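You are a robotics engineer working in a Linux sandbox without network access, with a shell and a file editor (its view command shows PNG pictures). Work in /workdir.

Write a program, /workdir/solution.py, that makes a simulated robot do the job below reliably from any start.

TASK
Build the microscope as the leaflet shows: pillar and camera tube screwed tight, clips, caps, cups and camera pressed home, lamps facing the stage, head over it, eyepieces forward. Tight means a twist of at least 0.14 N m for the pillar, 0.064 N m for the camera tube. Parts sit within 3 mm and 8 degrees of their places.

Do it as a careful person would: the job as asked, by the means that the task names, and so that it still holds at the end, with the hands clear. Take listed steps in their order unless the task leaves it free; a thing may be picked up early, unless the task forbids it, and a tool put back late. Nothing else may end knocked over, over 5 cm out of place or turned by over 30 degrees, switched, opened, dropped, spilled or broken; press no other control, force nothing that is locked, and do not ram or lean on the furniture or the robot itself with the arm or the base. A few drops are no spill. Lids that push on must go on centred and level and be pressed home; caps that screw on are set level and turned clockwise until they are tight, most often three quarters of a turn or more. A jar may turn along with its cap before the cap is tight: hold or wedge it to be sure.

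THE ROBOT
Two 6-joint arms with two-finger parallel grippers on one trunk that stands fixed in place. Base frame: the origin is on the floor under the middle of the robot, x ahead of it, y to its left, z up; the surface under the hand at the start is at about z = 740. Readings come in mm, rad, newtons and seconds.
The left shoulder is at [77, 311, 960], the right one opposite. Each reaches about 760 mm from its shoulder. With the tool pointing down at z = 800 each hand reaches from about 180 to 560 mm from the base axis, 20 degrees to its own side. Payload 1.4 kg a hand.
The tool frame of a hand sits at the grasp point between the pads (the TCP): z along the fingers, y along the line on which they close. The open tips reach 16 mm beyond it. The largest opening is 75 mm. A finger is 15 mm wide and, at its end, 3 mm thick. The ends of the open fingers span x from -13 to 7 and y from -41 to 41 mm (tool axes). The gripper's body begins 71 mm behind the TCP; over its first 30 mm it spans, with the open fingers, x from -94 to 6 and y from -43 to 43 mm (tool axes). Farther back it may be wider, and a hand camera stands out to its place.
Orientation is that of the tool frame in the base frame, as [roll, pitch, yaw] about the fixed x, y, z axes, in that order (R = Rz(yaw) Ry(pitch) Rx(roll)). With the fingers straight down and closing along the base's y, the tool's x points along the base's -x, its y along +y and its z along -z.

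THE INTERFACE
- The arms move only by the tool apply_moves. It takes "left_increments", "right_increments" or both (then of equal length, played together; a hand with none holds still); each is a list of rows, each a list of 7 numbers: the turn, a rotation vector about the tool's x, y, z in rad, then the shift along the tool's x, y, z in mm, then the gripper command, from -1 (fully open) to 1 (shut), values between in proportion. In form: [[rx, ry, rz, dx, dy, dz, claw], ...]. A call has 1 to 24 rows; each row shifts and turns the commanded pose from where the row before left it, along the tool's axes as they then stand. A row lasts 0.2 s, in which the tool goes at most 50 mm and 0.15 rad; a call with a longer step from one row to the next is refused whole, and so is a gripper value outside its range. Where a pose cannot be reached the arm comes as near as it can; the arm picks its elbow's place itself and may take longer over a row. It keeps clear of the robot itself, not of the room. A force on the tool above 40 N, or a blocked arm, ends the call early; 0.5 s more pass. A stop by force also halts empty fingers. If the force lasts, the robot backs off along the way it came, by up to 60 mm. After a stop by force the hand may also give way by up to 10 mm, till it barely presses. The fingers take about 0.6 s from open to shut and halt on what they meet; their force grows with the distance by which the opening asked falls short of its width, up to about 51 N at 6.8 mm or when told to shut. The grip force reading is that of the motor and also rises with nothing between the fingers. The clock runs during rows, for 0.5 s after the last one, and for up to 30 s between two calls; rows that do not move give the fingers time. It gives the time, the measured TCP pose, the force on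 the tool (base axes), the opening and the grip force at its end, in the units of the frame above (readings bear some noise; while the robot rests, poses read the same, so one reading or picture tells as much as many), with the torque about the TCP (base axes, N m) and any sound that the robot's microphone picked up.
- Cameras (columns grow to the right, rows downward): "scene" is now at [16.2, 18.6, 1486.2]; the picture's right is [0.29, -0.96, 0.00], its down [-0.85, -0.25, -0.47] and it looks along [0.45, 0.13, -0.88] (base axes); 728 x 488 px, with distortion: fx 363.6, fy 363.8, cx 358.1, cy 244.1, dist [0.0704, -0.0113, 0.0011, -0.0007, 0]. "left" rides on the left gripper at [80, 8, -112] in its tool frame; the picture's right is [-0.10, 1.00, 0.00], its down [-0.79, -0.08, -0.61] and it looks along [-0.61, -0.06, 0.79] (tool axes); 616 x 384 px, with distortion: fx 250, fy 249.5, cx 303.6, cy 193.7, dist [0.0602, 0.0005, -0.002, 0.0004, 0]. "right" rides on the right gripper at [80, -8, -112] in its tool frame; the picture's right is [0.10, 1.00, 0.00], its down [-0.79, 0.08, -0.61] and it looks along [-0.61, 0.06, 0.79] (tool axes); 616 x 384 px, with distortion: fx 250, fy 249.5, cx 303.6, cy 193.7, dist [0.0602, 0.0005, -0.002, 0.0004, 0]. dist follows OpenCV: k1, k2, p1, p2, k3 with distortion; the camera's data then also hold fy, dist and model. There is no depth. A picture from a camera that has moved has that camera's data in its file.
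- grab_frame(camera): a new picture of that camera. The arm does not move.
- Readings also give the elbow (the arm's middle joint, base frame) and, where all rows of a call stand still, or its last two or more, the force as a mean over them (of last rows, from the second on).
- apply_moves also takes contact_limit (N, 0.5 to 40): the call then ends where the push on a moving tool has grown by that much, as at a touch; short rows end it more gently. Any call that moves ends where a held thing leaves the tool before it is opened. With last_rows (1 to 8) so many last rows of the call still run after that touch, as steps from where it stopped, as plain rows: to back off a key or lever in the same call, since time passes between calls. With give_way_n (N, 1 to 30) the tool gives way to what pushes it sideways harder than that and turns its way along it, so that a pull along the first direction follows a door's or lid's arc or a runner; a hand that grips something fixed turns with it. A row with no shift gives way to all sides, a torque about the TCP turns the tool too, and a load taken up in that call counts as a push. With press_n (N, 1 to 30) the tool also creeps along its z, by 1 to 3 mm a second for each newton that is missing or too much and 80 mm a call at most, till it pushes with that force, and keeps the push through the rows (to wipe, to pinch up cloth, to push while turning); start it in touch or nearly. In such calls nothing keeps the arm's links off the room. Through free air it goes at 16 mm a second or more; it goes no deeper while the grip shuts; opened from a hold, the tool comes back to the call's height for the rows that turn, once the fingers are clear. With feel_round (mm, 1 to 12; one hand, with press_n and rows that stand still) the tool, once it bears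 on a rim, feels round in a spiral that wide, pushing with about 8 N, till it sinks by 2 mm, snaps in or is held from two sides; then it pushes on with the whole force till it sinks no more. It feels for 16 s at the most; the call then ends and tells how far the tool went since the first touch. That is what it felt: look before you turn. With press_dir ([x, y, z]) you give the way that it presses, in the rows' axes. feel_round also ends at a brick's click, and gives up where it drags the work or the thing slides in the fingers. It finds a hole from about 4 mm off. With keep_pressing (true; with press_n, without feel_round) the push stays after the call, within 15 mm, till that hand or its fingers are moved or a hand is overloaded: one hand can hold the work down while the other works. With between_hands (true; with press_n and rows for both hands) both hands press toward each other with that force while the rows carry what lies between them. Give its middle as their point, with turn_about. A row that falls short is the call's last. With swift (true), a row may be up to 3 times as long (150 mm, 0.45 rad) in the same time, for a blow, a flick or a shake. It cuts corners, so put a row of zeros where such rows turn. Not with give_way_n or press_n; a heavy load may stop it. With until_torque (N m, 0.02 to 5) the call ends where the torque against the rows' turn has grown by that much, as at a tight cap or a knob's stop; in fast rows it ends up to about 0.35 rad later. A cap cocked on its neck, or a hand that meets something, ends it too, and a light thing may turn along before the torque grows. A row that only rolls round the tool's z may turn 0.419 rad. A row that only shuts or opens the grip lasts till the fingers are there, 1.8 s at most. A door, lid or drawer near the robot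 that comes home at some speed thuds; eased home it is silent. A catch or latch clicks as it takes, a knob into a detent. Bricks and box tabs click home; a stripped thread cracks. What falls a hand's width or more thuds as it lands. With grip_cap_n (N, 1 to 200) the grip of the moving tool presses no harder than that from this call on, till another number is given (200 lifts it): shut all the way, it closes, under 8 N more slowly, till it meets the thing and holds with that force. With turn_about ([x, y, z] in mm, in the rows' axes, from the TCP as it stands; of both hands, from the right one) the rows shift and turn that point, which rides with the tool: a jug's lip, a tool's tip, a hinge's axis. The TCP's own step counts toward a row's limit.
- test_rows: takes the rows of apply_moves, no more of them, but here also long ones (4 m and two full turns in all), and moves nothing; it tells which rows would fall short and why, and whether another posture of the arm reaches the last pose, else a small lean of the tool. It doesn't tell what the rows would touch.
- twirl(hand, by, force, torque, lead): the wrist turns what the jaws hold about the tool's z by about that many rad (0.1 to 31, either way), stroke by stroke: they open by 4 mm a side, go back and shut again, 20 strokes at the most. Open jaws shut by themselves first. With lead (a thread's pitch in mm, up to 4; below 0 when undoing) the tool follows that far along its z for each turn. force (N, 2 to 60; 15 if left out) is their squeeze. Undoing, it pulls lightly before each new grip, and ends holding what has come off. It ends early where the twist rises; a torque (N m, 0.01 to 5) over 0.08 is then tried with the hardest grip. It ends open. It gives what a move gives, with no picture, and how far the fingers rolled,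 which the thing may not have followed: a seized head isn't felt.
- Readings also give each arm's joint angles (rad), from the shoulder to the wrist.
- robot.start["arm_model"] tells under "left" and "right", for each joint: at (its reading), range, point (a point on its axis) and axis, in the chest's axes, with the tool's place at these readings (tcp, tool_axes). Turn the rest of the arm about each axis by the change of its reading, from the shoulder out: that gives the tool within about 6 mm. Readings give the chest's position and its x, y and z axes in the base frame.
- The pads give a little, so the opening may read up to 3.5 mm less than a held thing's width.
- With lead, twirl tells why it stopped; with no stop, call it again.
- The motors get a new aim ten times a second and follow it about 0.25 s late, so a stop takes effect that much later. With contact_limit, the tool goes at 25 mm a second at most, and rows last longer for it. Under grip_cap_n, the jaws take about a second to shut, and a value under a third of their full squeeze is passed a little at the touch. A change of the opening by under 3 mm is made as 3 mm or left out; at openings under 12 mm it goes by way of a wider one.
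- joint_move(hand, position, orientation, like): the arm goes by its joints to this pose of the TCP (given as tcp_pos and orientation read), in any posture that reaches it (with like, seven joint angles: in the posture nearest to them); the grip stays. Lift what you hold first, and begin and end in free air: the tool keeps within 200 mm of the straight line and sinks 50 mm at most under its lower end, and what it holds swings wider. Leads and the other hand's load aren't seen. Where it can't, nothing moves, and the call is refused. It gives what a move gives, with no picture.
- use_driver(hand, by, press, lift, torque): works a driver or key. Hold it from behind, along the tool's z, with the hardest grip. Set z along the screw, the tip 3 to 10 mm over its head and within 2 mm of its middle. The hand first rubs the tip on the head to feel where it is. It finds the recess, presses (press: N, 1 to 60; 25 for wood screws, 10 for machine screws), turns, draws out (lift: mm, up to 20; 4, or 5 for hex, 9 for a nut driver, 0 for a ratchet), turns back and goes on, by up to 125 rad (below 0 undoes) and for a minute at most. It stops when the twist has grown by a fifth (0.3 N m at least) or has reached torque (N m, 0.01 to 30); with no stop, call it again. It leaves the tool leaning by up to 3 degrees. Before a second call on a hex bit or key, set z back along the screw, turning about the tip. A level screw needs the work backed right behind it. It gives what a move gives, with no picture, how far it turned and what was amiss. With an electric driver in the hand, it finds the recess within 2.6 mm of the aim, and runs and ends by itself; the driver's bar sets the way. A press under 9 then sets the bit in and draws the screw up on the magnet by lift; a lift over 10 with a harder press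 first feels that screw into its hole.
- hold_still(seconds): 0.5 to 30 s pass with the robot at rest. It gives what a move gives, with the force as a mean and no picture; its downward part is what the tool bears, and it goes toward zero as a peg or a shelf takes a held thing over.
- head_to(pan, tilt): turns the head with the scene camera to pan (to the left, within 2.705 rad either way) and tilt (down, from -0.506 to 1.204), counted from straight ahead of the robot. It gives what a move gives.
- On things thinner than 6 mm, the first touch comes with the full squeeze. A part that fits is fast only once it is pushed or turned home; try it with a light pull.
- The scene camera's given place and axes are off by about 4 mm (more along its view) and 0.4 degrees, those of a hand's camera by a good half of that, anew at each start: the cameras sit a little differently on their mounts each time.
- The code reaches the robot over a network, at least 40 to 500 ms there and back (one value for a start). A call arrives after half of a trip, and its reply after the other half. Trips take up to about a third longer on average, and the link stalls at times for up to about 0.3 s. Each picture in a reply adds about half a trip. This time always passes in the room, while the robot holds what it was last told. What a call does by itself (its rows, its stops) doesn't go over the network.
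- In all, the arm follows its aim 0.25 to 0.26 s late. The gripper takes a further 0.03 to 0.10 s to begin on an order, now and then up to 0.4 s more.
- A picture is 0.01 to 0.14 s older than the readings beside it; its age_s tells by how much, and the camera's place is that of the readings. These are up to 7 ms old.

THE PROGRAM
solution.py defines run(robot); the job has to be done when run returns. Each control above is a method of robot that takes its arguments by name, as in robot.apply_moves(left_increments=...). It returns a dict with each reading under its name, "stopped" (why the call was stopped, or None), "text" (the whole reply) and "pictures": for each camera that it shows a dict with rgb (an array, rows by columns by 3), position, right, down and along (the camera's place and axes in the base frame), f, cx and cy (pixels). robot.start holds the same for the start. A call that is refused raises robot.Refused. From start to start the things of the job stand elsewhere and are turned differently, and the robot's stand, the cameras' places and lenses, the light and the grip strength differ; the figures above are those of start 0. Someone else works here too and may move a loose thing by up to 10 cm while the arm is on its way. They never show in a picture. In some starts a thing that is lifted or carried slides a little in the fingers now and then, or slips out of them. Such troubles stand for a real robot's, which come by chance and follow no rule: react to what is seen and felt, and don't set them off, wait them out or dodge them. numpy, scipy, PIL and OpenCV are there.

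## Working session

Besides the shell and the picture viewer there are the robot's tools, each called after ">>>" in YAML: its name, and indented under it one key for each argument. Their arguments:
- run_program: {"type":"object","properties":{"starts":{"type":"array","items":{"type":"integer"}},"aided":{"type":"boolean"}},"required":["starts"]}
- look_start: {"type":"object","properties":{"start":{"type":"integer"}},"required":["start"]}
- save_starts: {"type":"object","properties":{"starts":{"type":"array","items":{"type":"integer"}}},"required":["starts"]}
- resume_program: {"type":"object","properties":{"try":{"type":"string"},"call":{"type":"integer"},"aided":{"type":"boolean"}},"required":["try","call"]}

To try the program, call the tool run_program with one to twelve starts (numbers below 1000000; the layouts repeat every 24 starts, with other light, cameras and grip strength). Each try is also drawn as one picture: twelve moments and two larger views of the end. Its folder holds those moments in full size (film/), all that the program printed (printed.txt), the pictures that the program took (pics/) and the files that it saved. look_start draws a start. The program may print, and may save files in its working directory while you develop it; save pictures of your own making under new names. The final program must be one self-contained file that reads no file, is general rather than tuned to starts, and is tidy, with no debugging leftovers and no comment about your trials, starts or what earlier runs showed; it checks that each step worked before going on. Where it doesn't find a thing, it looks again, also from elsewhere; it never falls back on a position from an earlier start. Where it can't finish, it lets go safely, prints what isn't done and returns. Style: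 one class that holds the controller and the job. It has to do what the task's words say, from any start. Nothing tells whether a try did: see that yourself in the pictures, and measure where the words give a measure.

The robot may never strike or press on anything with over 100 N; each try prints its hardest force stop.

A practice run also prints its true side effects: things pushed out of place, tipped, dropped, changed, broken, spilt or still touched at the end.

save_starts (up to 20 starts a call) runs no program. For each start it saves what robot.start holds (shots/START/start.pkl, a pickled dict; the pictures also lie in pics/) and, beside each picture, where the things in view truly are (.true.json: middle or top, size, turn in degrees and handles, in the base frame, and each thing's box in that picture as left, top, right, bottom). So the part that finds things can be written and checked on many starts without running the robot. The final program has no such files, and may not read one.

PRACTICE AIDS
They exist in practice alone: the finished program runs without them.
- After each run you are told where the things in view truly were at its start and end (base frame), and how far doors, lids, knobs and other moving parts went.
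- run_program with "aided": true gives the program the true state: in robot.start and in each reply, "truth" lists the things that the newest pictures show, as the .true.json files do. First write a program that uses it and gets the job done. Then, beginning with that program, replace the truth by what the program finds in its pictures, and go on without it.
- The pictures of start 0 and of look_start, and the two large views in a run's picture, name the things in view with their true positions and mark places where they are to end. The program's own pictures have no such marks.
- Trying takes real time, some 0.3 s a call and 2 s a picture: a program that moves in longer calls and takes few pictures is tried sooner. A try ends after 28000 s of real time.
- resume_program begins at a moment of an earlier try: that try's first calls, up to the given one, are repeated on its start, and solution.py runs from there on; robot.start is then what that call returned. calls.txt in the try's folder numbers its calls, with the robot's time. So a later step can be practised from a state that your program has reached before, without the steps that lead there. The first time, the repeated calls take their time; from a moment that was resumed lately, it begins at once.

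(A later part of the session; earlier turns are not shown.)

```bash
cd /workdir && cat src/d_picture.py src/e_kinematics.py src/f_belief.py
```

```text
# ---------------------------------------------------------------- pictures and the edges in them

TABLE = 740.0


class Picture:
    """One picture with its lens, and the camera's pose as the robot reads it."""

    def __init__(self, data):
        self.rgb = np.asarray(data["rgb"])
        self.height, self.width = self.rgb.shape[:2]
        self.lens = np.array([[data["f"], 0, data["cx"]], [0, data["fy"], data["cy"]], [0, 0, 1.0]])
        self.distortion = np.array(data["dist"], float)
        self.read = frame(data["position"], square(np.column_stack([data["right"], data["down"], data["along"]])))
        self.smooth = cv2.GaussianBlur(self.rgb.astype(np.float32), (0, 0), 0.7)

    def project(self, points):
        """Pixels of points given in the camera's frame."""
        depth = np.maximum(points[..., 2], 1e-3)
        x, y = np.clip(points[..., 0] / depth, -2.2, 2.2), np.clip(points[..., 1] / depth, -2.2, 2.2)
        k1, k2, p1, p2, _ = self.distortion
        r2 = x * x + y * y
        scale = 1 + (k1 + k2 * np.minimum(r2, 3.5)) * np.minimum(r2, 3.5)
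        return np.stack([self.lens[0, 0] * (x * scale + 2 * p1 * x * y + p2 * (r2 + 2 * x * x)) + self.lens[0, 2],
                         self.lens[1, 1] * (y * scale + p1 * (r2 + 2 * y * y) + 2 * p2 * x * y) + self.lens[1, 2]], -1)

    def rays(self, pixels):
        """Unit rays through pixels, in the camera's frame."""
        flat = cv2.undistortPointsIter(np.asarray(pixels, float).reshape(-1, 1, 2), self.lens, self.distortion,
                                       None, None, (cv2.TERM_CRITERIA_COUNT, 12, 0)).reshape(-1, 2)
        return unit(np.column_stack([flat, np.ones(len(flat))]))

    def contains(self, pixels, margin=0):
        return ((pixels[..., 0] >= margin) & (pixels[..., 0] <= self.width - 1 - margin)
                & (pixels[..., 1] >= margin) & (pixels[..., 1] <= self.height - 1 - margin))

    def sample(self, pixels, image=None):
        pixels = np.asarray(pixels, np.float32)
        return cv2.remap(self.smooth if image is None else image, pixels[..., 0], pixels[..., 1], cv2.INTER_LINEAR,
                         borderMode=cv2.BORDER_REPLICATE)


def cast(scene, camera, rays):
    """Depth, material and owner (index into the scene, -1 for the table) along rays of a camera."""
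    rays = rays @ camera[:3, :3].T
    depth = np.where(rays[:, 2] < -1e-3, (TABLE - 6 - camera[2, 3]) / np.minimum(rays[:, 2], -1e-3), 1e5)
    material, owner = np.where(depth < 1500, MAT, NOTHING), np.full(len(rays), -1)
    for index, (shape, pose) in enumerate(scene):
        far, kind = shape.cast((camera[:3, 3] - pose[:3, 3]) @ pose[:3, :3], rays @ pose[:3, :3])
        nearer = far < depth
        depth[nearer], material[nearer], owner[nearer] = far[nearer], kind[nearer], index
    return depth, material, owner


class Edges:
    """The visible edges of one thing of a scene, and the picture's contrast across each of them."""

    STEP = 0.5

    def __init__(self, picture, camera, scene, index, most=360):
        shape, pose = scene[index]
        self.picture = picture
        seen = inverse(camera) @ pose
        points, directions, exists = shape.outline(inverse(seen)[:3, 3])
        inside = apply(seen, points)
        pixels = picture.project(inside)
        tangents = picture.project(inside + 0.2 * directions @ seen[:3, :3].T) - pixels
        sight = np.linalg.norm(tangents, axis=1) * inside[:, 2] / (0.2 * picture.lens[0, 0])
        ids = np.flatnonzero(exists & (inside[:, 2] > 20) & picture.contains(pixels, 3) & (sight > 0.25))
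        ids = ids[np.linspace(0, len(ids) - 1, min(len(ids), 3 * most)).astype(int)]
        self.count = 0
        if not len(ids):
            return
        far = np.linalg.norm(inside[ids], axis=1)
        ids = ids[cast(scene, camera, inside[ids] / far[:, None])[0] > far - 1.2]
        if not len(ids):
            return
        normals = unit(tangents[ids])[:, ::-1] * [1, -1]
        far = np.linalg.norm(inside[ids], axis=1)
        beside = np.concatenate([pixels[ids] + way * normals for way in (-1.6, -0.3, 0.3, 1.6)])
        depth, material, owner = (v.reshape(4, -1) for v in cast(scene, camera, picture.rays(beside)))
        sharp = (material[1] != material[2]) | (np.abs(depth[1] - depth[2]) > 6)
        sharp |= (material[0] != material[3]) & (ids >= len(points) - len(shape.ridges))
        thin = (material[0] == material[3]) & (material[1] != material[2])
        before, after = np.where(thin, material[1], material[0]), np.where(thin, material[2], material[3])
        contrast = COLOURS[after] - COLOURS[before]
        hidden = ((owner != index) & (owner >= 0) & ((depth < far - 2) | (material == NOTHING))).any(0)
        keep = sharp & ~hidden & (owner == index).any(0) & (np.linalg.norm(contrast, axis=1) > 45)
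        keep = np.flatnonzero(keep)
        keep = keep[np.linspace(0, len(keep) - 1, min(len(keep), most)).astype(int)]
        self.ids, self.count = ids[keep], len(keep)
        self.points, self.pixels, self.normals = points[self.ids], pixels[self.ids], normals[keep]
        self.shiny = ((before == METAL) | (after == METAL))[keep] & ((before != BLACK) & (after != BLACK))[keep]
        self.weight = np.where(self.shiny, 0.5, 1.0)
        self.contrast, self.before, self.after = contrast[keep], before[keep], after[keep]

    def measure(self, reach):
        """Samples the picture across each edge, so many pixels to both sides."""
        self.reach, contrast, before, after = reach, self.contrast, self.before, self.after
        self.offsets = np.arange(-self.reach, self.reach + 0.01, self.STEP)
        steps = np.arange(-self.reach - 1, self.reach + 1.01, self.STEP)
        line = self.pixels[:, None] + steps[None, :, None] * self.normals[:, None]
        sideways = self.normals[:, None, ::-1] * [0.8, -0.8]
        colours = (self.picture.sample(line + sideways) + self.picture.sample(line - sideways)) / 2
        change = colours[:, 4:] - colours[:, :-4]
        level = (colours[:, 4:] + colours[:, :-4]).mean(2) / 2
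        response = np.einsum("nsc,nc->ns", change, unit(contrast))
        grey = change.sum(2) / math.sqrt(3)
        green = (change @ [-0.75, 0.65, 0.1]) * ((after == MAT).astype(float) - (before == MAT))[:, None]
        on_mat = ((after == MAT) | (before == MAT))[:, None]
        shiny = np.where(on_mat, np.maximum(2.0 * green + 0.45 * np.abs(grey), 0), 0.8 * np.abs(grey))
        response = np.where(self.shiny[:, None], shiny, response) * self.picture.contains(line[:, 2:-2])
        clearness = np.maximum(response, 0) / (0.25 * level + 25)
        self.strength = np.clip((clearness - 0.1) / 0.45, 0, 1)
        left, middle, right = response[:, :-2], response[:, 1:-1], response[:, 2:]
        peak = (middle > left) & (middle >= right)
        self.peaks = self.offsets[1:-1] + self.STEP * np.clip((right - left) / np.maximum(
            2 * (2 * middle - left - right), 1e-9), -0.5, 0.5)
        self.belief = peak * self.strength[:, 1:-1] * (0.6 + 0.4 * np.minimum(clearness[:, 1:-1] / 2, 1))

    def score(self, moves):
        """How well the edges fit when each is moved along its normal; one row of moves per guess."""
        columns = np.rint((moves + self.reach) / self.STEP).astype(int)
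        found = self.strength[np.arange(self.count), np.clip(columns, 0, len(self.offsets) - 1)]
        return (found * (np.abs(moves) <= self.reach)) @ self.weight / self.weight.sum()

    def match(self, moves, spread):
        """For each edge, where the picture has it and how sure that is, given that it is expected at moves."""
        likely = self.belief * np.exp(-0.5 * ((self.peaks - moves[:, None]) / spread) ** 2)
        total = likely.sum(1)
        return (likely * self.peaks).sum(1) / np.maximum(total, 1e-9), self.weight * total / (total + 0.15)

    def motion(self, camera, pose):
        """Where the edges lie along their normals for these poses, and how that changes with a step of the thing."""
        world = apply(pose, self.points)
        inside = (world - camera[:3, 3]) @ camera[:3, :3]
        pixels = self.picture.project(inside)
        slopes = np.stack([((self.picture.project(inside + 0.05 * axis) - pixels) * self.normals).sum(1) / 0.05
                           for axis in (X, Y, Z)], 1) @ camera[:3, :3].T
        return ((pixels - self.pixels) * self.normals).sum(1), np.hstack([slopes, cross(world - pose[:3, 3], slopes)])


def search(edges, slopes, prior):
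    """The step, drawn from a wide prior, under which the edges fit best."""
    random, root = np.random.default_rng(0), np.linalg.cholesky(prior)
    middle, scatter, best = np.zeros(6), np.eye(6), np.zeros((1, 6))
    for _ in range(8):
        guesses = np.vstack([best, middle + random.standard_normal((700, 6)) @ scatter.T])
        merit = edges.score(guesses @ (slopes @ root).T) - 0.004 * (guesses ** 2).sum(1)
        best = guesses[np.argsort(-merit)[:24]]
        middle, scatter = best[:5].mean(0), np.linalg.cholesky(np.cov(best.T) + 2e-4 * np.eye(6))
    return root @ best[0]


def align(picture, camera, scene, index, prior):
    """Fits a thing's edges, given the covariance of its pose against the camera.

    Gives the step to where it is seen, the information in the picture about that step with its gradient,
    and the share of its edges that were found; None if too little of it is in view."""
    shape, start = scene[index]
    scene, step, stiff = list(scene), np.zeros(6), np.linalg.inv(prior)
    edges = Edges(picture, camera, scene, index)
    if edges.count < 14:
        return None
    slopes = edges.motion(camera, start)[1]
    doubt = math.sqrt(np.percentile(((slopes @ prior) * slopes).sum(1), 85))
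    if doubt > 1.7:
        edges.measure(min(round(3 * doubt) + 2, 45))
        step = search(edges, slopes, prior)
    for spreads in ([(2.5, 1.8, 1.3)] if doubt > 4 else []) + [(1.6, 1.2, 0.9, 0.8)]:
        if step.any():
            scene[index] = shape, nudged(start, step)
            edges = Edges(picture, camera, scene, index)
            if edges.count < 14:
                return None
        edges.measure(round(3 * spreads[0]))
        for width in spreads:
            moves, slopes = edges.motion(camera, nudged(start, step))
            found, weight = edges.match(moves, width)
            information = slopes.T @ (slopes * weight[:, None]) / width ** 2
            gradient = slopes.T @ (weight * (found - moves)) / width ** 2 + information @ step
            step = np.linalg.solve(stiff + information, gradient)
    return step, information, gradient, weight.sum() / edges.weight.sum()


# ---------------------------------------------------------------- the arms' build

SIDE = {"left": 1, "right": -1}
UPPER_ARM, FOREARM, WRIST, REACH = 264.0, np.array([-60.0, 0, 245.0]), 74.0, np.array([44.0, 0, 166.3])
JOINT_LOW = np.array([-2.5, -1.53, 0.035, -1.535, -1.535, -2.059])
JOINT_HIGH = np.array([2.5, 2.05, 3.05, 1.535, 1.535, 2.059])
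MASSES = np.array([1.2, 0.9, 0.45, 0.4, 0.75])


def spin(axis, angles):
    """Rotation matrices about coordinate axis 0, 1 or 2, for any array of angles."""
    angles = np.asarray(angles, float)
    m = np.zeros(angles.shape + (3, 3))
    i, j = (axis + 1) % 3, (axis + 2) % 3
    m[..., axis, axis] = 1
    m[..., i, i] = m[..., j, j] = np.cos(angles)
    m[..., j, i] = np.sin(angles)
    m[..., i, j] = -m[..., j, i]
    return m


def frames(places, axes):
    poses = np.zeros(np.broadcast_shapes(np.shape(places)[:-1], np.shape(axes)[:-2]) + (4, 4))
    poses[..., :3, :3], poses[..., :3, 3], poses[..., 3, 3] = axes, places, 1
    return poses


def spread(poses, points):
    """Points given in a frame, placed at each of an array of poses."""
    return points @ np.swapaxes(poses[..., :3, :3], -1, -2) + poses[..., None, :3, 3]


def shoulder(hand):
    return np.array([60.0, 300.0 * SIDE[hand], 960.0])


def skeleton(hand, joints):
    """The tool's pose, and a point on each joint's axis with that axis; for any array of postures."""
    a = np.asarray(joints, float)
    foot = spin(2, a[..., 0])
    upper, fore, wrist = (foot @ spin(1, a[..., 1:n].sum(-1)) for n in (2, 3, 4))
    tool = wrist @ spin(0, a[..., 4]) @ spin(2, a[..., 5])
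    steps = [shoulder(hand) + 0 * foot[..., 0], 20 * foot[..., 0], UPPER_ARM * upper[..., 2], fore @ FOREARM,
             WRIST * wrist[..., 2], 0 * foot[..., 0]]
    points = np.cumsum(np.stack(steps, -2), -2)
    axes = np.stack([foot[..., 2], foot[..., 1], foot[..., 1], foot[..., 1], wrist[..., 0], tool[..., 2]], -2)
    return frames(points[..., 5, :] + tool @ REACH, tool), points, axes


def forward(hand, joints):
    return skeleton(hand, joints)[0]


def backward(hand, poses):
    """The elbow-up posture for any array of tool poses; out of reach, the elbow's angle leaves its range."""
    axes = poses[..., :3, :3]
    w = poses[..., :3, 3] - axes @ REACH - shoulder(hand)
    yaw = np.arctan2(w[..., 1], w[..., 0])
    r = spin(2, -yaw) @ axes
    pitch = (np.arctan2(r[..., 0, 2], r[..., 2, 2]) + math.pi / 2) % (2 * math.pi) - math.pi / 2
    out, up = np.hypot(w[..., 0], w[..., 1]) - 20 - WRIST * np.sin(pitch), w[..., 2] - WRIST * np.cos(pitch)
    fore = np.linalg.norm(FOREARM)
    cosine = (out ** 2 + up ** 2 - UPPER_ARM ** 2 - fore ** 2) / (2 * UPPER_ARM * fore)
    bend = np.arccos(np.clip(cosine, -1, 1))
    lift = np.arctan2(out, up) - np.arctan2(fore * np.sin(bend), UPPER_ARM + fore * np.cos(bend))
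    elbow = bend - math.atan2(FOREARM[0], FOREARM[2])
    return np.stack([yaw, lift, elbow - 3 * np.maximum(cosine - 1, 0), pitch - lift - elbow,
                     -np.arcsin(np.clip(r[..., 1, 2], -1, 1)), np.arctan2(r[..., 1, 0], r[..., 1, 1])], -1)


def slack(joints):
    """How far a posture is from the nearest joint limit or from a stretched elbow."""
    room = np.minimum(joints - JOINT_LOW, JOINT_HIGH - joints)
    room[..., 2] = np.minimum(room[..., 2], (joints[..., 2] - 0.33) / 2.5)
    return room.min(-1)


def jacobian(hand, joints, point=None):
    """The step of the tool, taken at a point, for a turn of each joint."""
    tool, points, axes = skeleton(hand, joints)
    return np.vstack([cross(axes, (tool[:3, 3] if point is None else point) - points).T, axes.T])


def burden(hand, joints, load=0.0):
    """The torque in N m that the arm's own weight and a load in kg put on each joint."""
    tool, points, axes = skeleton(hand, joints)
    middles = np.vstack([(points[1:4] + points[2:5]) / 2, points[5], apply(tool, [-30, 0, -90]), tool[:3, 3]])
    weights = -9.81e-3 * np.append(MASSES, load)[:, None] * Z
    return np.array([axes[j] @ cross(middles - points[j], weights)[max(j - 1, 0):].sum(0) for j in range(6)])


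def tool_pose(reply, hand):
    return frame(reply[hand + "_tcp_pos"], Rotation.from_euler("xyz", reply[hand + "_orientation"]).as_matrix())


def gripper_balls():
    """Balls that fill a gripper: x, y, z in the tool's frame, radius, and the share of the opening that adds to y."""
    balls, sections = [], np.array(FINGER_SECTIONS[::-1]).T
    for z in (14.7, 11, 6.5, 1, -6, -15, -26, -40, -58):
        back, inner, outer = (np.interp(z, sections[0], values) for values in sections[1:])
        r = (outer - inner) / 2
        for x in np.linspace(back + r, 7.5 - r, int((7.5 - back - 2 * r) / (2 * r + 1.5)) + 2):
            balls += [(x, way * (inner + r), z, r, way / 2) for way in (1, -1)]
    balls += [(x, y, -86, 17, 0) for x in (-79, -56, -32, -9) for y in (-28, 0, 28)]
    balls += [(x, y, -75, 5, 0) for x in (-90, 2) for y in (-39, -13, 13, 39)]
    balls += [(x, way * 65, -70, 8, -way / 2) for x in (2, -86) for way in (1, -1)]
    balls += [(-44, 0, -125, 38, 0), (-44, 0, -166, 44, 0), (5, 0, -122, 16, 0), (32, 0, -124, 14, 0), (58, 0, -124, 14, 0),
              (84, 0, -124, 22, 0)]
    return np.array(balls)


BALLS = gripper_balls()
LINK_BALLS = [(1, 0.6, 42), (1, 1.0, 48), (2, 0.25, 46), (2, 0.5, 40), (2, 0.75, 38), (2, 1.0, 44), (3, 0.5, 42)]
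RADII = np.concatenate([BALLS[:, 3], [r for _, _, r in LINK_BALLS], [42]])


def balls(hand, joints, width):
    """The middles of the balls that fill the gripper and the arm, for any array of postures."""
    tool, points, axes = skeleton(hand, joints)
    inside = BALLS[:, :3] + np.asarray(width, float)[..., None, None] * BALLS[:, 4:] * Y
    links = [points[..., j, :] * (1 - f) + points[..., j + 1, :] * f for j, f, _ in LINK_BALLS]
    motor = points[..., 4, :] - 42 * axes[..., 4, :]
    return np.concatenate([spread(tool, inside), np.stack(links + [motor], -2)], -2)


# ---------------------------------------------------------------- what is known of the arms and the things

OFFSET, FLEX, LASH, PLAY, FOOT, MOUNT = (slice(i, i + 6) for i in range(0, 36, 6))
PLAY_SPREAD = np.array([0.8, 0.9, 1.2, 2, 2, 2]) * 1e-3
ARM_ERRORS = np.concatenate([np.zeros(6), [0, 0.8, 0.3, 7.4, 9, 0], [-1.5, -0.5, -0.1, -0.5, 0, -1], np.zeros(18)]) * 1e-3
ARM_SPREAD = np.concatenate([[0.02, 0.02, 0.02, 0.05, 0.03, 0.04], [0, 0.001, 0.002, 0.005, 0.007, 0], np.full(6, 0.001),
                             PLAY_SPREAD, [14, 10, 8, 0.004, 0.006, 0.004], [1.8, 1.8, 2.5, 0.004, 0.004, 0.004]])
SCENE_SPREAD = np.array([4, 4, 7, 0.008, 0.008, 0.008])
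FIRST = {"left": 0, "right": 36, "scene": 72, "things": 78}


def both(axes):
    return np.kron(np.eye(2), axes[:3, :3])


def doubt(shift, turn):
    """The covariance of a step with these deviations in mm and degrees, one number or three for each."""
    return np.diag(np.concatenate([np.broadcast_to(shift, 3), np.broadcast_to(turn, 3) * DEG]) ** 2)


class Thing:
    """A part or a fixture. Its pose counts from its holder: the room (None), a hand's name or another thing."""

    def __init__(self, kind, pose):
        self.kind, self.shape, self.pose, self.holder = kind, SHAPES[kind], pose, None
        self.seat, self.misses = None, 0


class Belief:
    """One Kalman filter over the errors of the arms and the cameras and the poses of all things."""

    def __init__(self):
        self.things, self.errors = [], np.concatenate([ARM_ERRORS, ARM_ERRORS, np.zeros(6)])
        self.covariance = np.diag(np.concatenate([ARM_SPREAD, ARM_SPREAD, SCENE_SPREAD]) ** 2)
        self.read, self.width, self.mat = {}, {}, None
        self.way, self.push = ({hand: np.zeros(6) for hand in SIDE} for _ in range(2))

    def span(self, owner, part=slice(0, 6)):
        first = FIRST[owner] if isinstance(owner, str) else FIRST["things"] + 6 * self.things.index(owner)
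        return slice(first + part.start, first + part.stop)

    def take_reading(self, hand, joints, width):
        """An arm's play changes as it moves, so what was learnt of it fades."""
        kept = math.exp(-np.linalg.norm(joints - self.read.get(hand, joints)) / 0.35)
        span = self.span(hand, PLAY)
        self.errors[span] *= kept
        self.covariance[span] *= kept
        self.covariance[:, span] *= kept
        self.covariance[span, span] += (1 - kept ** 2) * np.diag(PLAY_SPREAD ** 2)
        self.way[hand] = np.clip(self.way[hand] + (joints - self.read.get(hand, joints)) / 0.0015, -1, 1)
        self.read[hand], self.width[hand] = joints, width

    def held(self, hand):
        return next((thing for thing in self.things if thing.holder == hand), None)

    def torques(self, hand, read):
        """What weighs on an arm's joints: itself, its load and the push that it gives."""
        return burden(hand, read, self.load(hand)) - self.push[hand]

    def load(self, hand):
        return sum(WEIGHTS.get(thing.kind, 0) for thing in self.things if thing.holder == hand)

    def bend(self, hand, read):
        """What has to be added to an arm's readings to get its true joint angles."""
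        offset, flex, lash, play = (self.errors[self.span(hand, part)] for part in (OFFSET, FLEX, LASH, PLAY))
        return offset + flex * self.torques(hand, read) + lash * self.way[hand] + play

    def posture(self, hand):
        return self.read[hand] + self.bend(hand, self.read[hand])

    def foot(self, hand):
        """Takes an arm's nominal frame to the room's."""
        return nudged(frame(shoulder(hand)), self.errors[self.span(hand, FOOT)]) @ frame(-shoulder(hand))

    def locate(self, owner):
        """The pose of a hand's tool or of a thing, and its step for a step of each of the filter's unknowns."""
        slopes = np.zeros((6, len(self.covariance)))
        if owner is None:
            return np.eye(4), slopes
        if isinstance(owner, str):
            joints, foot = self.posture(owner), self.foot(owner)
            pose, moves = foot @ forward(owner, joints), both(foot) @ jacobian(owner, joints)
            slopes[:, self.span(owner, OFFSET)] = slopes[:, self.span(owner, PLAY)] = moves
            slopes[:, self.span(owner, FLEX)] = moves * self.torques(owner, self.read[owner])
            slopes[:, self.span(owner, LASH)] = moves * self.way[owner]
            slopes[:, self.span(owner, FOOT)] = lever(pose[:3, 3] - shoulder(owner))
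            return pose, slopes
        holder, slopes = self.locate(owner.holder)
        pose = holder @ owner.pose
        slopes = lever(pose[:3, 3] - holder[:3, 3]) @ slopes
        slopes[:, self.span(owner)] += both(pose)
        return pose, slopes

    def pose(self, owner):
        if owner is None:
            return np.eye(4)
        if isinstance(owner, str):
            return self.foot(owner) @ forward(owner, self.posture(owner))
        return self.pose(owner.holder) @ owner.pose

    def camera(self, name, picture):
        if name == "scene":
            pose, slopes, span = picture.read, np.zeros((6, len(self.covariance))), self.span(name)
        else:
            tool, slopes = self.locate(name)
            pose, span = tool @ inverse(forward(name, self.read[name])) @ picture.read, self.span(name, MOUNT)
            slopes = lever(pose[:3, 3] - tool[:3, 3]) @ slopes
        slopes[:, span] += both(pose)
        return pose @ nudged(np.eye(4), self.errors[span]), slopes

    def add(self, kind, pose, covariance):
        """A new thing; the covariance is that of a step of its middle, in the room's axes."""
        thing = Thing(kind, pose)
        self.things.append(thing)
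        self.covariance = np.pad(self.covariance, (0, 6))
        self.loosen(thing, covariance)
        return thing

    def forget(self, thing):
        kept = np.delete(np.arange(len(self.covariance)), self.span(thing))
        self.covariance = self.covariance[np.ix_(kept, kept)]
        self.things.remove(thing)

    def loosen(self, thing, covariance, axes=np.eye(3), about=None):
        """Allows that a thing has moved against its holder, by a step at one of its points in the given axes."""
        own = lever(-(thing.shape.middle if about is None else about)) @ both(self.pose(thing)[:3, :3].T @ axes)
        self.covariance[self.span(thing), self.span(thing)] += own @ covariance @ own.T

    def hand_over(self, thing, holder):
        """From now on a thing rides with another holder."""
        (pose, slopes), (base, base_slopes), span = self.locate(thing), self.locate(holder), self.span(thing)
        change = np.eye(len(self.covariance))
        change[span] = both(pose).T @ (slopes - lever(pose[:3, 3] - base[:3, 3]) @ base_slopes)
        self.covariance = change @ self.covariance @ change.T
        thing.holder, thing.pose = holder, inverse(base) @ pose

    def update(self, slopes, information, gradient, floor):
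        """Takes in evidence on the step that slopes stand for, which is never better than floor."""
        shared = self.covariance @ slopes.T
        gain = shared @ np.linalg.inv(np.eye(len(slopes)) + information @ (slopes @ shared + floor))
        change = gain @ gradient
        self.covariance -= gain @ information @ shared.T
        self.covariance = (self.covariance + self.covariance.T) / 2
        self.errors += change[:FIRST["things"]]
        for thing in self.things:
            thing.pose = thing.pose @ nudged(np.eye(4), change[self.span(thing)])

    def constrain(self, slopes, wanted, deviation):
        """Takes in that the steps which slopes stand for have these values."""
        information = np.diag(1 / np.broadcast_to(deviation, len(slopes)) ** 2)
        self.update(slopes, information, information @ wanted, 0)

    def between(self, thing, other, point):
        """The slopes of a thing's step against another thing or a hand, taken at a point of the room."""
        (a, slopes), (b, other_slopes) = self.locate(thing), self.locate(other)
        return lever(point - a[:3, 3]) @ slopes - lever(point - b[:3, 3]) @ other_slopes

    def scene(self):
        """The shapes and poses of all things, then of the four fingers, then of the rest of the robot."""
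        fingers, rest = [], [(TRUNK, np.eye(4))]
        for hand in SIDE:
            tool, joints = self.pose(hand), apply(self.foot(hand), skeleton(hand, self.posture(hand))[1])
            fingers += [(FINGERS[way], tool @ frame(way * self.width[hand] / 2 * Y)) for way in (1, -1)]
            rest += [(link, frame(a, rot(swing(Z, b - a)))) for link, a, b in zip(LINKS, joints[1:], joints[2:])]
            rest.append((GRIPPER, tool))
        return [(thing.shape, self.pose(thing)) for thing in self.things] + fingers + rest

    def observe(self, name, picture, thing, least=0.42, extra=None):
        """Fits a thing, or with thing = 0 or 1 a finger of the camera's hand, and learns from it if it fits.

        Gives the share of its edges that were found, or None if it is out of sight. With extra, the thing may have
        moved by a step of that covariance, and nothing is learnt: the share comes with the step that was seen."""
        scene, (camera, camera_slopes) = self.scene(), self.camera(name, picture)
        if isinstance(thing, Thing):
            index, (pose, slopes) = self.things.index(thing), self.locate(thing)
        else:
            index, (tool, slopes) = len(self.things) + 2 * list(SIDE).index(name) + thing, self.locate(name)
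            pose = scene[index][1]
            slopes = lever(pose[:3, 3] - tool[:3, 3]) @ slopes
        shape = scene[index][0]
        slopes = slopes - lever(pose[:3, 3] - camera[:3, 3]) @ camera_slopes
        sight = apply(pose, shape.middle) - camera[:3, 3]
        blur = 0.2 + 0.12 * np.linalg.norm(sight) / picture.lens[0, 0]
        floor = doubt(blur, blur / shape.radius / DEG)
        floor[:3, :3] += np.outer(sight, sight) * (blur / shape.radius) ** 2
        to_origin = lever(-pose[:3, :3] @ shape.middle)
        floor = to_origin @ floor @ to_origin.T
        prior = slopes @ self.covariance @ slopes.T + floor + (0 if extra is None else to_origin @ extra @ to_origin.T)
        fit = align(picture, camera, scene, index, prior)
        if fit is None:
            return None
        step, information, gradient, share = fit
        if extra is not None:
            return share, lever(pose[:3, :3] @ shape.middle) @ step
        if step @ np.linalg.solve(prior, step) > 40:
            return 0.0
        if share > least:
            self.update(slopes, information, gradient, floor)
        return share
```

```bash
cd /workdir && cat src/g_grips.py src/h_space.py
```

```text
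# ---------------------------------------------------------------- how the parts are held, and where they go

ROUND = {"filter", "plate", "pillar", "sleeve", "cap", "tube", "eyepiece", "cup"}
SWIVELS = {"clip", "lamp", "arm", "head", "camera"}
STEP = 7.5 * DEG
TIP, PAD = [(2.2, 14), (5, 13.7)], [(2, 11), (0, 5), (-4, 0)]


def around(point, width, cost, depths, count=1, axis=Z):
    """Handles across a round piece, in so many directions; the point may be given by its height on the part's axis."""
    point = np.array(point) if np.ndim(point) else point * Z
    return [(point, rot(2 * math.pi * i / count * axis) @ cross(axis, X), width, cost, depths) for i in range(count)]


def across(point, closing, width, cost, depths=PAD):
    return [(np.array(point), way * closing, width, cost, depths) for way in (1, -1)]


HANDLES = {
    "filter": around(1.5, 40, 0, None),
    "plate": around(2.5, 60, 0, None),
    "clip": around(9.5, 11, 0, TIP, 24) + across((0, -13, 2.7), Z, 1, 1, TIP) + across((0, -28, 2.7), Z, 1, 1.2, TIP),
    "lamp": around(13, 14.6, 0, TIP, 24) + across((0, -26.6, 52.6), rot(32 * DEG * X) @ Z, 17, 1.5, TIP)
    + across((0, 0, 36), Y, 4.8, 1.5, TIP),
    "pillar": around(70, 22, 0.2, PAD[1:]) + around(100, 22, 0, PAD[1:]) + around(130, 22, 0.1, PAD[1:]),
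    "sleeve": around(45, 32, 0, PAD[1:]) + around(58, 32, 0.1, PAD[:2]),
    "arm": around(34, 44.4, 0.2, PAD, 24) + around(22, 44.4, 0.2, PAD[1:], 24) + across((0, -39.4, 28), X, 64, 0.3)
    + [h for a in range(-90, 91, 45) for h in across(rot(a * DEG * Z) @ [0, -30.6, 10] - 105.5 * Y, rot(a * DEG * Z) @ Y, 7.2, 3, PAD[:1])],
    "cap": around(7.5, 26, 0, TIP + PAD[:1]) + around(10, 26, 0.5, TIP),
    "head": [h for y, z, cost in ((-4, 46, 0), (6, 48, 0.1), (18, 48, 0.3), (6, 38, 0.1)) for h in across((0, y, z), X, 56, cost)]
    + around(17, 58.8, 0.3, PAD[:2], 24) + around(-11, 50, 1.5, PAD[:2], 24)
    + [h for x in (-1, 1) for h in across((37 * x, -38.5, 42), Y, 36, 2) + across((37 * x, -40, 43.2), Z, 26.5, 2)
       + around([28 * x, -56.4, 82.7] - 12 * TUBE_AXIS, 30, 2.5, PAD[:2], 12, TUBE_AXIS)],
    "tube": around(17, 30, 0, PAD) + around(25, 30, 0.1, PAD[:2]) + around(9, 30, 0.5, PAD[:1]),
    "camera": around(22, 38, 0, PAD) + around(29, 38, 0.1, TIP + PAD[:2]),
    "eyepiece": around(13, 29, 0, PAD) + around(18, 29, 0.3, TIP),
    "cup": around(8, 32.9, 0, TIP + PAD[:1]),
}


class Grips:
    """The ways to pinch one kind of part: the tool's pose in the part's frame, the pinched point, width and cost."""

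    known = {}

    def __init__(self, kind):
        found = []
        for point, closing, width, cost, depths in HANDLES[kind]:
            for tilt in np.arange(-24, 24) * STEP:
                down = rot(tilt * closing) @ unit(cross(closing, cross(closing, Z if abs(closing[2]) < 0.99 else X)))
                axes = np.column_stack([cross(closing, down), closing, down])
                for x, z in depths or self.flush(axes, point[2]):
                    found.append((frame(point - axes @ [x, 0, z], axes), point, width, cost + 0.02 * max(z - 5, 0)))
        tools, points, widths, costs = (np.array(column, float) for column in zip(*found))
        inside = spread(tools, BALLS[:, :3] + widths[:, None, None] * BALLS[:, 4:] * Y)
        room = SHAPES[kind].distance(inside.reshape(-1, 3)).reshape(len(tools), -1) - BALLS[:, 3]
        kept = (room > np.where(BALLS[:, 2] > -60, -0.3, 4)).all(1)
        self.tools, self.points, self.widths, self.costs = tools[kept], points[kept], widths[kept], costs[kept]

    @staticmethod
    def flush(axes, height):
        """The point of the pads that takes a disc so that the fingers end level with its underside."""
        if axes[2, 2] > -0.6:
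            return []
        corner = min([(7.5, 0, 16.2), (2.2, 0, 16.2), (-3, 0, 16.2)], key=lambda c: axes[2] @ c + 1e-3 * abs(c[0] - 2))
        return [(corner + (height - 0.8) * axes[2])[::2]]

    @classmethod
    def of(cls, kind):
        if kind not in cls.known:
            cls.known[kind] = cls(kind)
        return cls.known[kind]


def about_z(pose, angles):
    return pose @ frames(np.zeros(3), spin(2, angles))


def twins(kind, pose):
    """The poses that a part may be taken to have when it has this one, as far as they are of use for a grip."""
    if kind not in ROUND:
        return about_z(pose, np.arange(4 if kind == "camera" else 1) * math.pi / 2)
    ends = [pose]
    if kind in ("filter", "sleeve"):
        ends.append(turned(pose, math.pi * pose[:3, 0], apply(pose, SHAPES[kind].middle)))
    if abs(pose[2, 2]) > 0.7:
        return np.concatenate([about_z(end, np.arange(24) * 2 * STEP) for end in ends])
    return np.concatenate([about_z(end, math.atan2(end[2, 1], end[2, 0]) + np.array([0, math.pi])) for end in ends])


class Seat:
    """Where a part goes on another, how far it slides in, how it is made fast, and how far above it is let go."""

    def __init__(self, kind, on, place, entry, fit=None, axes=None, drop=0.0):
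        self.kind, self.on, self.pose, self.entry, self.fit, self.drop = kind, on, frame(place, axes), entry, fit, drop
        self.parent = self.part = None


def leaflet_steps():
    """The seats in the leaflet's order. Each names the part that bears it; a cup, which of the two eyepieces."""
    lean, aim = spin(0, 30 * DEG), math.atan2(64, 52)
    return [
        [Seat("filter", "base", (0, -30, DECK - 7.2), 7.2, drop=2.2)],
        [Seat("plate", "base", (0, -30, DECK - 4.2), 4.2, drop=3.4)],
        [Seat("clip", "base", (x, 10, DECK), 8, "press") for x in (-22, 22)],
        [Seat("lamp", "base", (way * 64, 22, DECK), 11, None, spin(2, -way * aim)) for way in (-1, 1)],
        [Seat("pillar", "base", (0, 75, 28), 13, "screw")],
        [Seat("sleeve", "pillar", (0, 0, 0), 158)],
        [Seat("arm", "pillar", (0, 0, 70), 88)],
        [Seat("cap", "pillar", (0, 0, 150.8), 7.2, "press")],
        [Seat("head", "arm", (0, -105.5, 17.5), 33)],
        [Seat("tube", "head", (0, 8, 61), 6.5, "screw")],
        [Seat("camera", "tube", (0, 0, 33.1), 6.2, "press")],
        [Seat("eyepiece", "head", (x, -56.4, 82.7), 19.5, None, lean) for x in (-28, 28)],
        [Seat("cup", "eyepiece", (0, 0, 23.3), 4.6, "press") for _ in range(2)]]


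def resting(kind, up, place=(0, 0), yaw=0.0):
    """The pose of a part on the table with this direction of its own upward, and its middle over a place."""
    shape, axes = SHAPES[kind], spin(2, yaw) @ rot(swing(up, Z) if up[2] > -0.999 else math.pi * X)
    return frame([*(place - (axes @ shape.middle)[:2]), TABLE - (shape.cloud @ axes[2]).min()], axes)


RESTS = {kind: [Z] for kind in HANDLES}
RESTS.update(clip=[X, -X], lamp=[X, -X], tube=[Z, X], eyepiece=[Z, X], sleeve=[Z], camera=[Z, X], cap=[Z, X])


# ---------------------------------------------------------------- free room, and the ways through it

FAR = 30.0
OTHER = {"left": "right", "right": "left"}
PARK = np.array([0, -0.7, 1.6, 0.3, 0, 0])
PADDED = RADII + np.concatenate([np.clip((10 - BALLS[:, 2]) * 0.04, 0, 6), np.full(len(RADII) - len(BALLS), 10)])


class Space:
    """What one arm may run into. Postures are true joint angles, and a gap is never counted as more than FAR."""

    def __init__(self, belief, hand, without=()):
        self.hand, self.foot, self.mat = hand, belief.foot(hand), belief.mat
        self.bend = belief.bend(hand, belief.read[hand])
        self.solids = [(thing.shape, belief.pose(thing)) for thing in belief.things
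                       if thing not in without and thing.holder != hand]
        self.solids += [(BENCH, frame([0, self.mat[0, 1], TABLE])), (TRUNK, np.eye(4))]
        other = OTHER[hand]
        self.other = apply(belief.foot(other), balls(other, belief.posture(other), belief.width[other]))

    def postures(self, tools):
        return backward(self.hand, inverse(self.foot) @ tools)

    def tools(self, postures):
        return self.foot @ forward(self.hand, postures)

    def slack(self, postures):
        return slack(postures - self.bend)

    def gap(self, points, radii, solids=None):
        """The least gap between the surroundings and each row of balls."""
        gaps = np.minimum(points[..., 2] - TABLE, (self.mat[1] + 8 - points[..., :2]).min(-1)) - radii
        shape, gaps, points = gaps.shape, gaps.ravel(), points.reshape(-1, 3)
        radii = np.broadcast_to(radii, shape).ravel()
        low, high = points.min(0) - radii.max() - FAR, points.max(0) + radii.max() + FAR
        for solid, pose in self.solids if solids is None else solids:
            middle, reach = apply(pose, solid.middle), np.abs(pose[:3, :3]) @ (solid.high - solid.middle)
            if (middle + reach > low).all() and (middle - reach < high).all():
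                near = np.flatnonzero(points[:, 2] - radii < middle[2] + reach[2] + FAR)
                near = near[(np.abs(points[near] - middle) - reach).max(1) < radii[near] + FAR]
                gaps[near] = np.minimum(gaps[near], solid.distance((points[near] - pose[:3, 3]) @ pose[:3, :3]) - radii[near])
        near = np.flatnonzero(SIDE[self.hand] * points[:, 1] - radii < (SIDE[self.hand] * self.other[:, 1] + RADII).max() + FAR)
        if len(near):
            big = RADII > 12
            apart = cdist(points[near], self.other[big]) - RADII[big] - 15
            gaps[near] = np.minimum(gaps[near], apart.min(1) - radii[near])
        return np.minimum(gaps.reshape(shape), FAR)

    def clearance(self, postures, width, load=None):
        """The gaps that the fingertips leave, and those of the rest of the arm with its load (a shape and its pose)."""
        gaps = self.gap(apply(self.foot, balls(self.hand, postures, width)), PADDED)
        tips = np.flatnonzero(BALLS[:, 2] > -10)
        rest = np.delete(gaps, tips, -1).min(-1)
        if load is not None:
            rest = np.minimum(rest, self.gap(spread(self.tools(postures) @ load[1], load[0].sparse), 2).min(-1))
        return gaps[..., tips].min(-1), rest

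    def passable(self, start, end, width, load, margin):
        """Whether the joints may go straight from one posture to another; near the ends the margin shrinks."""
        ends = self.tools(np.linspace(start, end, 6))
        far = np.linalg.norm(np.diff(ends[:, :3, 3], axis=0), axis=1).sum() + 150 * np.abs(end - start)[3:].max()
        share = np.linspace(0, 1, int(far / 20) + 3)
        gaps = np.minimum(*self.clearance(start + share[:, None] * (end - start), width, load))
        return (gaps >= np.minimum(margin, np.minimum(gaps[0] + 0.1 * far * share, gaps[-1] + 0.1 * far * (1 - share)) - 1)).all()

    def route(self, start, end, width, load=None):
        """Postures that lead from one posture to another, or None."""
        if self.passable(start, end, width, load, 20):
            return [end]
        random, ends = np.random.default_rng(1), self.tools(np.array([start, end]))
        ups = [self.postures(np.array([shifted(tool, [-0.3 * up, 0, up]) for up in (40, 80, 140)])) for tool in ends]
        ups = [rise[self.slack(rise) > 0.05] for rise in ups]
        share = random.uniform(0, 1, (300, 1))
        vias = start + share * (end - start)
        vias += random.uniform(0, 0.8, (300, 1)) * (PARK - vias) * [0.3, 1, 1, 1, 0.5, 0] + random.normal(0, 0.2, (300, 6))
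        vias = vias[self.slack(vias) > 0.1]
        vias = vias[np.minimum(*self.clearance(vias, width, load)) > 20]
        nodes = np.vstack([start, end, *ups, vias[:60]])
        lengths = cdist(nodes * [3, 3, 2, 1, 1, 0.5], nodes * [3, 3, 2, 1, 1, 0.5]) + 0.3
        for margin in (20, 9):
            graph, checked = lengths.copy(), set()
            for _ in range(150):
                cost, before = dijkstra(graph, indices=1, return_predecessors=True)
                if not np.isfinite(cost[0]):
                    break
                path = [0]
                while path[-1] != 1:
                    path.append(before[path[-1]])
                for a, b in zip(path, path[1:]):
                    if (a, b) not in checked and not self.passable(nodes[a], nodes[b], width, load, margin):
                        graph[a, b] = graph[b, a] = np.inf
                        break
                    checked.add((a, b))
                else:
                    return list(nodes[path[1:]])
        return None

    def access(self, grips, tools, out, spare, exact=True):
        """What it costs to take or leave a part at each row of tool poses, one for each of its grips, when the part
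        leaves along out and the fingers open by spare."""
        costs, open_ = np.full(tools.shape[:2], np.inf), tools[..., 2, 2] < 0.2
        tools, which = tools[open_], np.nonzero(open_)[1]
        stages = np.stack([tools, tools @ frame(-35 * Z), frames(tools[:, :3, 3] + out, tools[:, :3, :3])], 1)
        postures = self.postures(stages)
        room = self.slack(postures).min(1)
        cost = np.where(room > 0.06, grips.costs[which] + 0.12 / np.maximum(room, 0.06), np.inf)
        good = np.flatnonzero(np.isfinite(cost))
        if len(good):
            low = (spread(tools[good], BALLS[:, :3])[..., 2] - PADDED[:len(BALLS)]).min(1)
            cost[good[low < TABLE - 0.6]] = np.inf
        for stage in range(3 if exact else 0):
            good = np.flatnonzero(np.isfinite(cost))
            if len(good):
                tips, rest = self.clearance(postures[good, stage], np.minimum(grips.widths[which[good]] + spare, 75))
                squeeze = 1.5 / (np.maximum(rest, 0) + 1.5) + 1 / (np.maximum(tips, 0) + 1.5)
                cost[good] += np.where((tips > -0.6) & (rest > 0), squeeze * (1 if stage == 0 else 0.4), np.inf)
        costs[open_] = cost
        return costs


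class Stop:
    """A pose that a part may be taken from or left at, with its twins and what each grip of each hand costs there.

    With skews, the fingers may come at the part turned by so much about the vertical; it swings in as they shut."""

    def __init__(self, kind, poses, out, cost=0.0, seated=False, skews=(0,)):
        self.grips, self.out, self.cost, self.seated, self.exact = Grips.of(kind), out, cost, seated, False
        self.poses, self.skews = np.repeat(poses, len(skews), 0), np.tile(skews, len(poses))
        self.spare = 7 if seated else 14 + 30 * max(skews)

    def tools(self, twins=slice(None)):
        tools, turns = self.poses[twins, None] @ self.grips.tools, spin(2, self.skews[twins])[..., None, :, :]
        points = spread(self.poses[twins], self.grips.points)
        return frames(points - (turns @ points[..., None])[..., 0], turns) @ tools if self.skews.any() else tools

    def rate(self, spaces, exact):
        costs = np.hstack([space.access(self.grips, self.tools(), self.out, self.spare, exact) for space in spaces])
        costs += 6 * np.abs(self.skews)[:, None]
        self.exact, self.twin, self.costs = exact, costs.argmin(0), costs.min(0) + (0 if exact else 0.9)


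class Leg:
    """One hand takes a part at one stop and leaves it at the next. The tool's pose as it comes (take), once the part
    has lined up (grip) and the pinched point count from the part, whose pose is this one at first and goal at last."""

    def __init__(self, hand, grip, pose, start, twin, end, end_twin):
        grips, own = start.grips, inverse(pose) @ start.poses[twin]
        self.hand, self.start, self.end, self.width = hand, start, end, grips.widths[grip]
        self.take, self.grip = inverse(pose) @ start.tools([twin])[0, grip], own @ grips.tools[grip]
        self.point, self.goal = apply(own, grips.points[grip]), end.poses[end_twin] @ inverse(own)


def free_spots(belief, space, part):
    """Places on the mat with the most room round them, spread over what the arms reach."""
    low, high = belief.mat
    grid = np.mgrid[max(low[0] + 45, 240):600:20, low[1] + 60:high[1] - 60:20].reshape(2, -1).T
    room = np.full(len(grid), 140.0)
    for shape, pose in space.solids[:-2]:
        room = np.minimum(room, cdist(grid, apply(pose, shape.cloud[::3])[:, :2]).min(1))
    room -= np.hypot(*(part.shape.high - part.shape.middle)[:2]) if part.kind not in ("lamp", "clip") else part.shape.radius
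    room = np.minimum(room, np.minimum(high[1] - grid[:, 1], 200) - 70)
    spots = []
    for wish in ((380, 0), (300, 0), (460, 0), (380, 130), (380, -130), (400, 300), (400, -300), (300, 200), (300, -200)):
        merit = np.where(room > 10, np.minimum(room, 70) - 0.3 * np.linalg.norm(grid - wish, axis=1), -np.inf)
        for spot in spots:
            merit[np.linalg.norm(grid - spot, axis=1) < 45] = -np.inf
        if np.isfinite(merit.max()):
            spots.append(grid[merit.argmax()])
    return spots


def seat_stops(belief, space, seat):
    """The seat as a stop; a part that swivels there may also be put in turned, at a cost."""
    pose = belief.pose(seat.parent) @ seat.pose @ frame(seat.drop * Z)
    out = pose[:3, 2] * (seat.entry + 12)
    if seat.kind in ROUND:
        return [Stop(seat.kind, about_z(pose, np.arange(24) * 2 * STEP), out, 0, True)]
    stops = []
    for yaw in np.arange(-11, 13) * 2 * STEP if seat.kind != "camera" else np.arange(-2, 4) * 2 * STEP:
        sweep = about_z(pose, np.linspace(0, yaw, int(abs(yaw) / STEP) + 1))
        others = [solid for solid in space.solids if not np.allclose(solid[1], belief.pose(seat.parent))]
        above = SHAPES[seat.kind].sparse[SHAPES[seat.kind].sparse[:, 2] > 1]
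        gaps = space.gap(spread(sweep, above), 0, others).min(1)
        if gaps.min() >= min(gaps[0] - 0.3, 3):
            stops.append(Stop(seat.kind, twins(seat.kind, sweep[-1]), out, 1.5 + abs(yaw) if yaw else 0, True))
    return stops


def plan(belief, part, seat, hands=tuple(SIDE)):
    """The cheapest way of a part to its seat, over the table where need be.

    Gives its cost and its legs: the hand, the grip, the poses to take and to leave the part at, and the stop."""
    kind, count = part.kind, len(Grips.of(part.kind).tools)
    spaces, pose = [Space(belief, hand, [part]) for hand in hands], belief.pose(part)
    stops, best = [None] + seat_stops(belief, spaces[0], seat), (np.inf, [])
    for stop in stops[1:]:
        stop.rate(spaces, False)
    for by_table, skewed in ((False, False), (True, False), (True, True)):
        if skewed or not by_table:
            skews = np.arange(-4, 5) * 10 * DEG if skewed and not (kind in ROUND and abs(pose[2, 2]) > 0.7) else (0,)
            stops[0] = Stop(kind, twins(kind, pose), Z * (45 if kind == "head" else 25), skews=skews)
            stops[0].rate([Space(belief, hand) for hand in hands] if skewed else spaces, True)
        else:
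            for spot in free_spots(belief, spaces[0], part):
                for up in RESTS[kind]:
                    for yaw in np.arange(1 if kind in ROUND and up is Z else 12) * 4 * STEP:
                        stops.append(Stop(kind, twins(kind, resting(kind, up, spot, yaw)), 25 * Z, 2.0))
                        stops[-1].rate(spaces, False)
        while True:
            costs, fees = np.array([stop.costs for stop in stops]), np.array([stop.cost for stop in stops])
            seated = np.array([stop.seated for stop in stops])
            total, trails = np.where(np.arange(len(stops)) == 0, 0, np.inf), [[] for _ in stops]
            for _ in range(4 if by_table else 1):
                holding = np.where(seated, np.inf, total)[:, None] + costs
                reached = holding.min(0) + costs + fees[:, None]
                trails = [trails[holding[:, grip].argmin()] + [(holding[:, grip].argmin(), grip, i)]
                          if reached[i, grip] < total[i] else trails[i] for i, grip in enumerate(reached.argmin(1))]
                total = np.minimum(total, reached.min(1))
            end = np.where(seated, total, np.inf).argmin()
            unsure = [stops[i] for _, _, i in trails[end] if not stops[i].exact]
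            if not unsure:
                break
            unsure[-1].rate(spaces, True)
        if seated[end] and np.isfinite(total[end]):
            best = total[end], [Leg(hands[grip // count], grip % count, stops[a].poses[0] if a else pose, stops[a], stops[a].twin[grip],
                                    stops[b], stops[b].twin[grip]) for a, grip, b in trails[end]]
        if best[0] < (12 if by_table else 6):
            break
    return best
```

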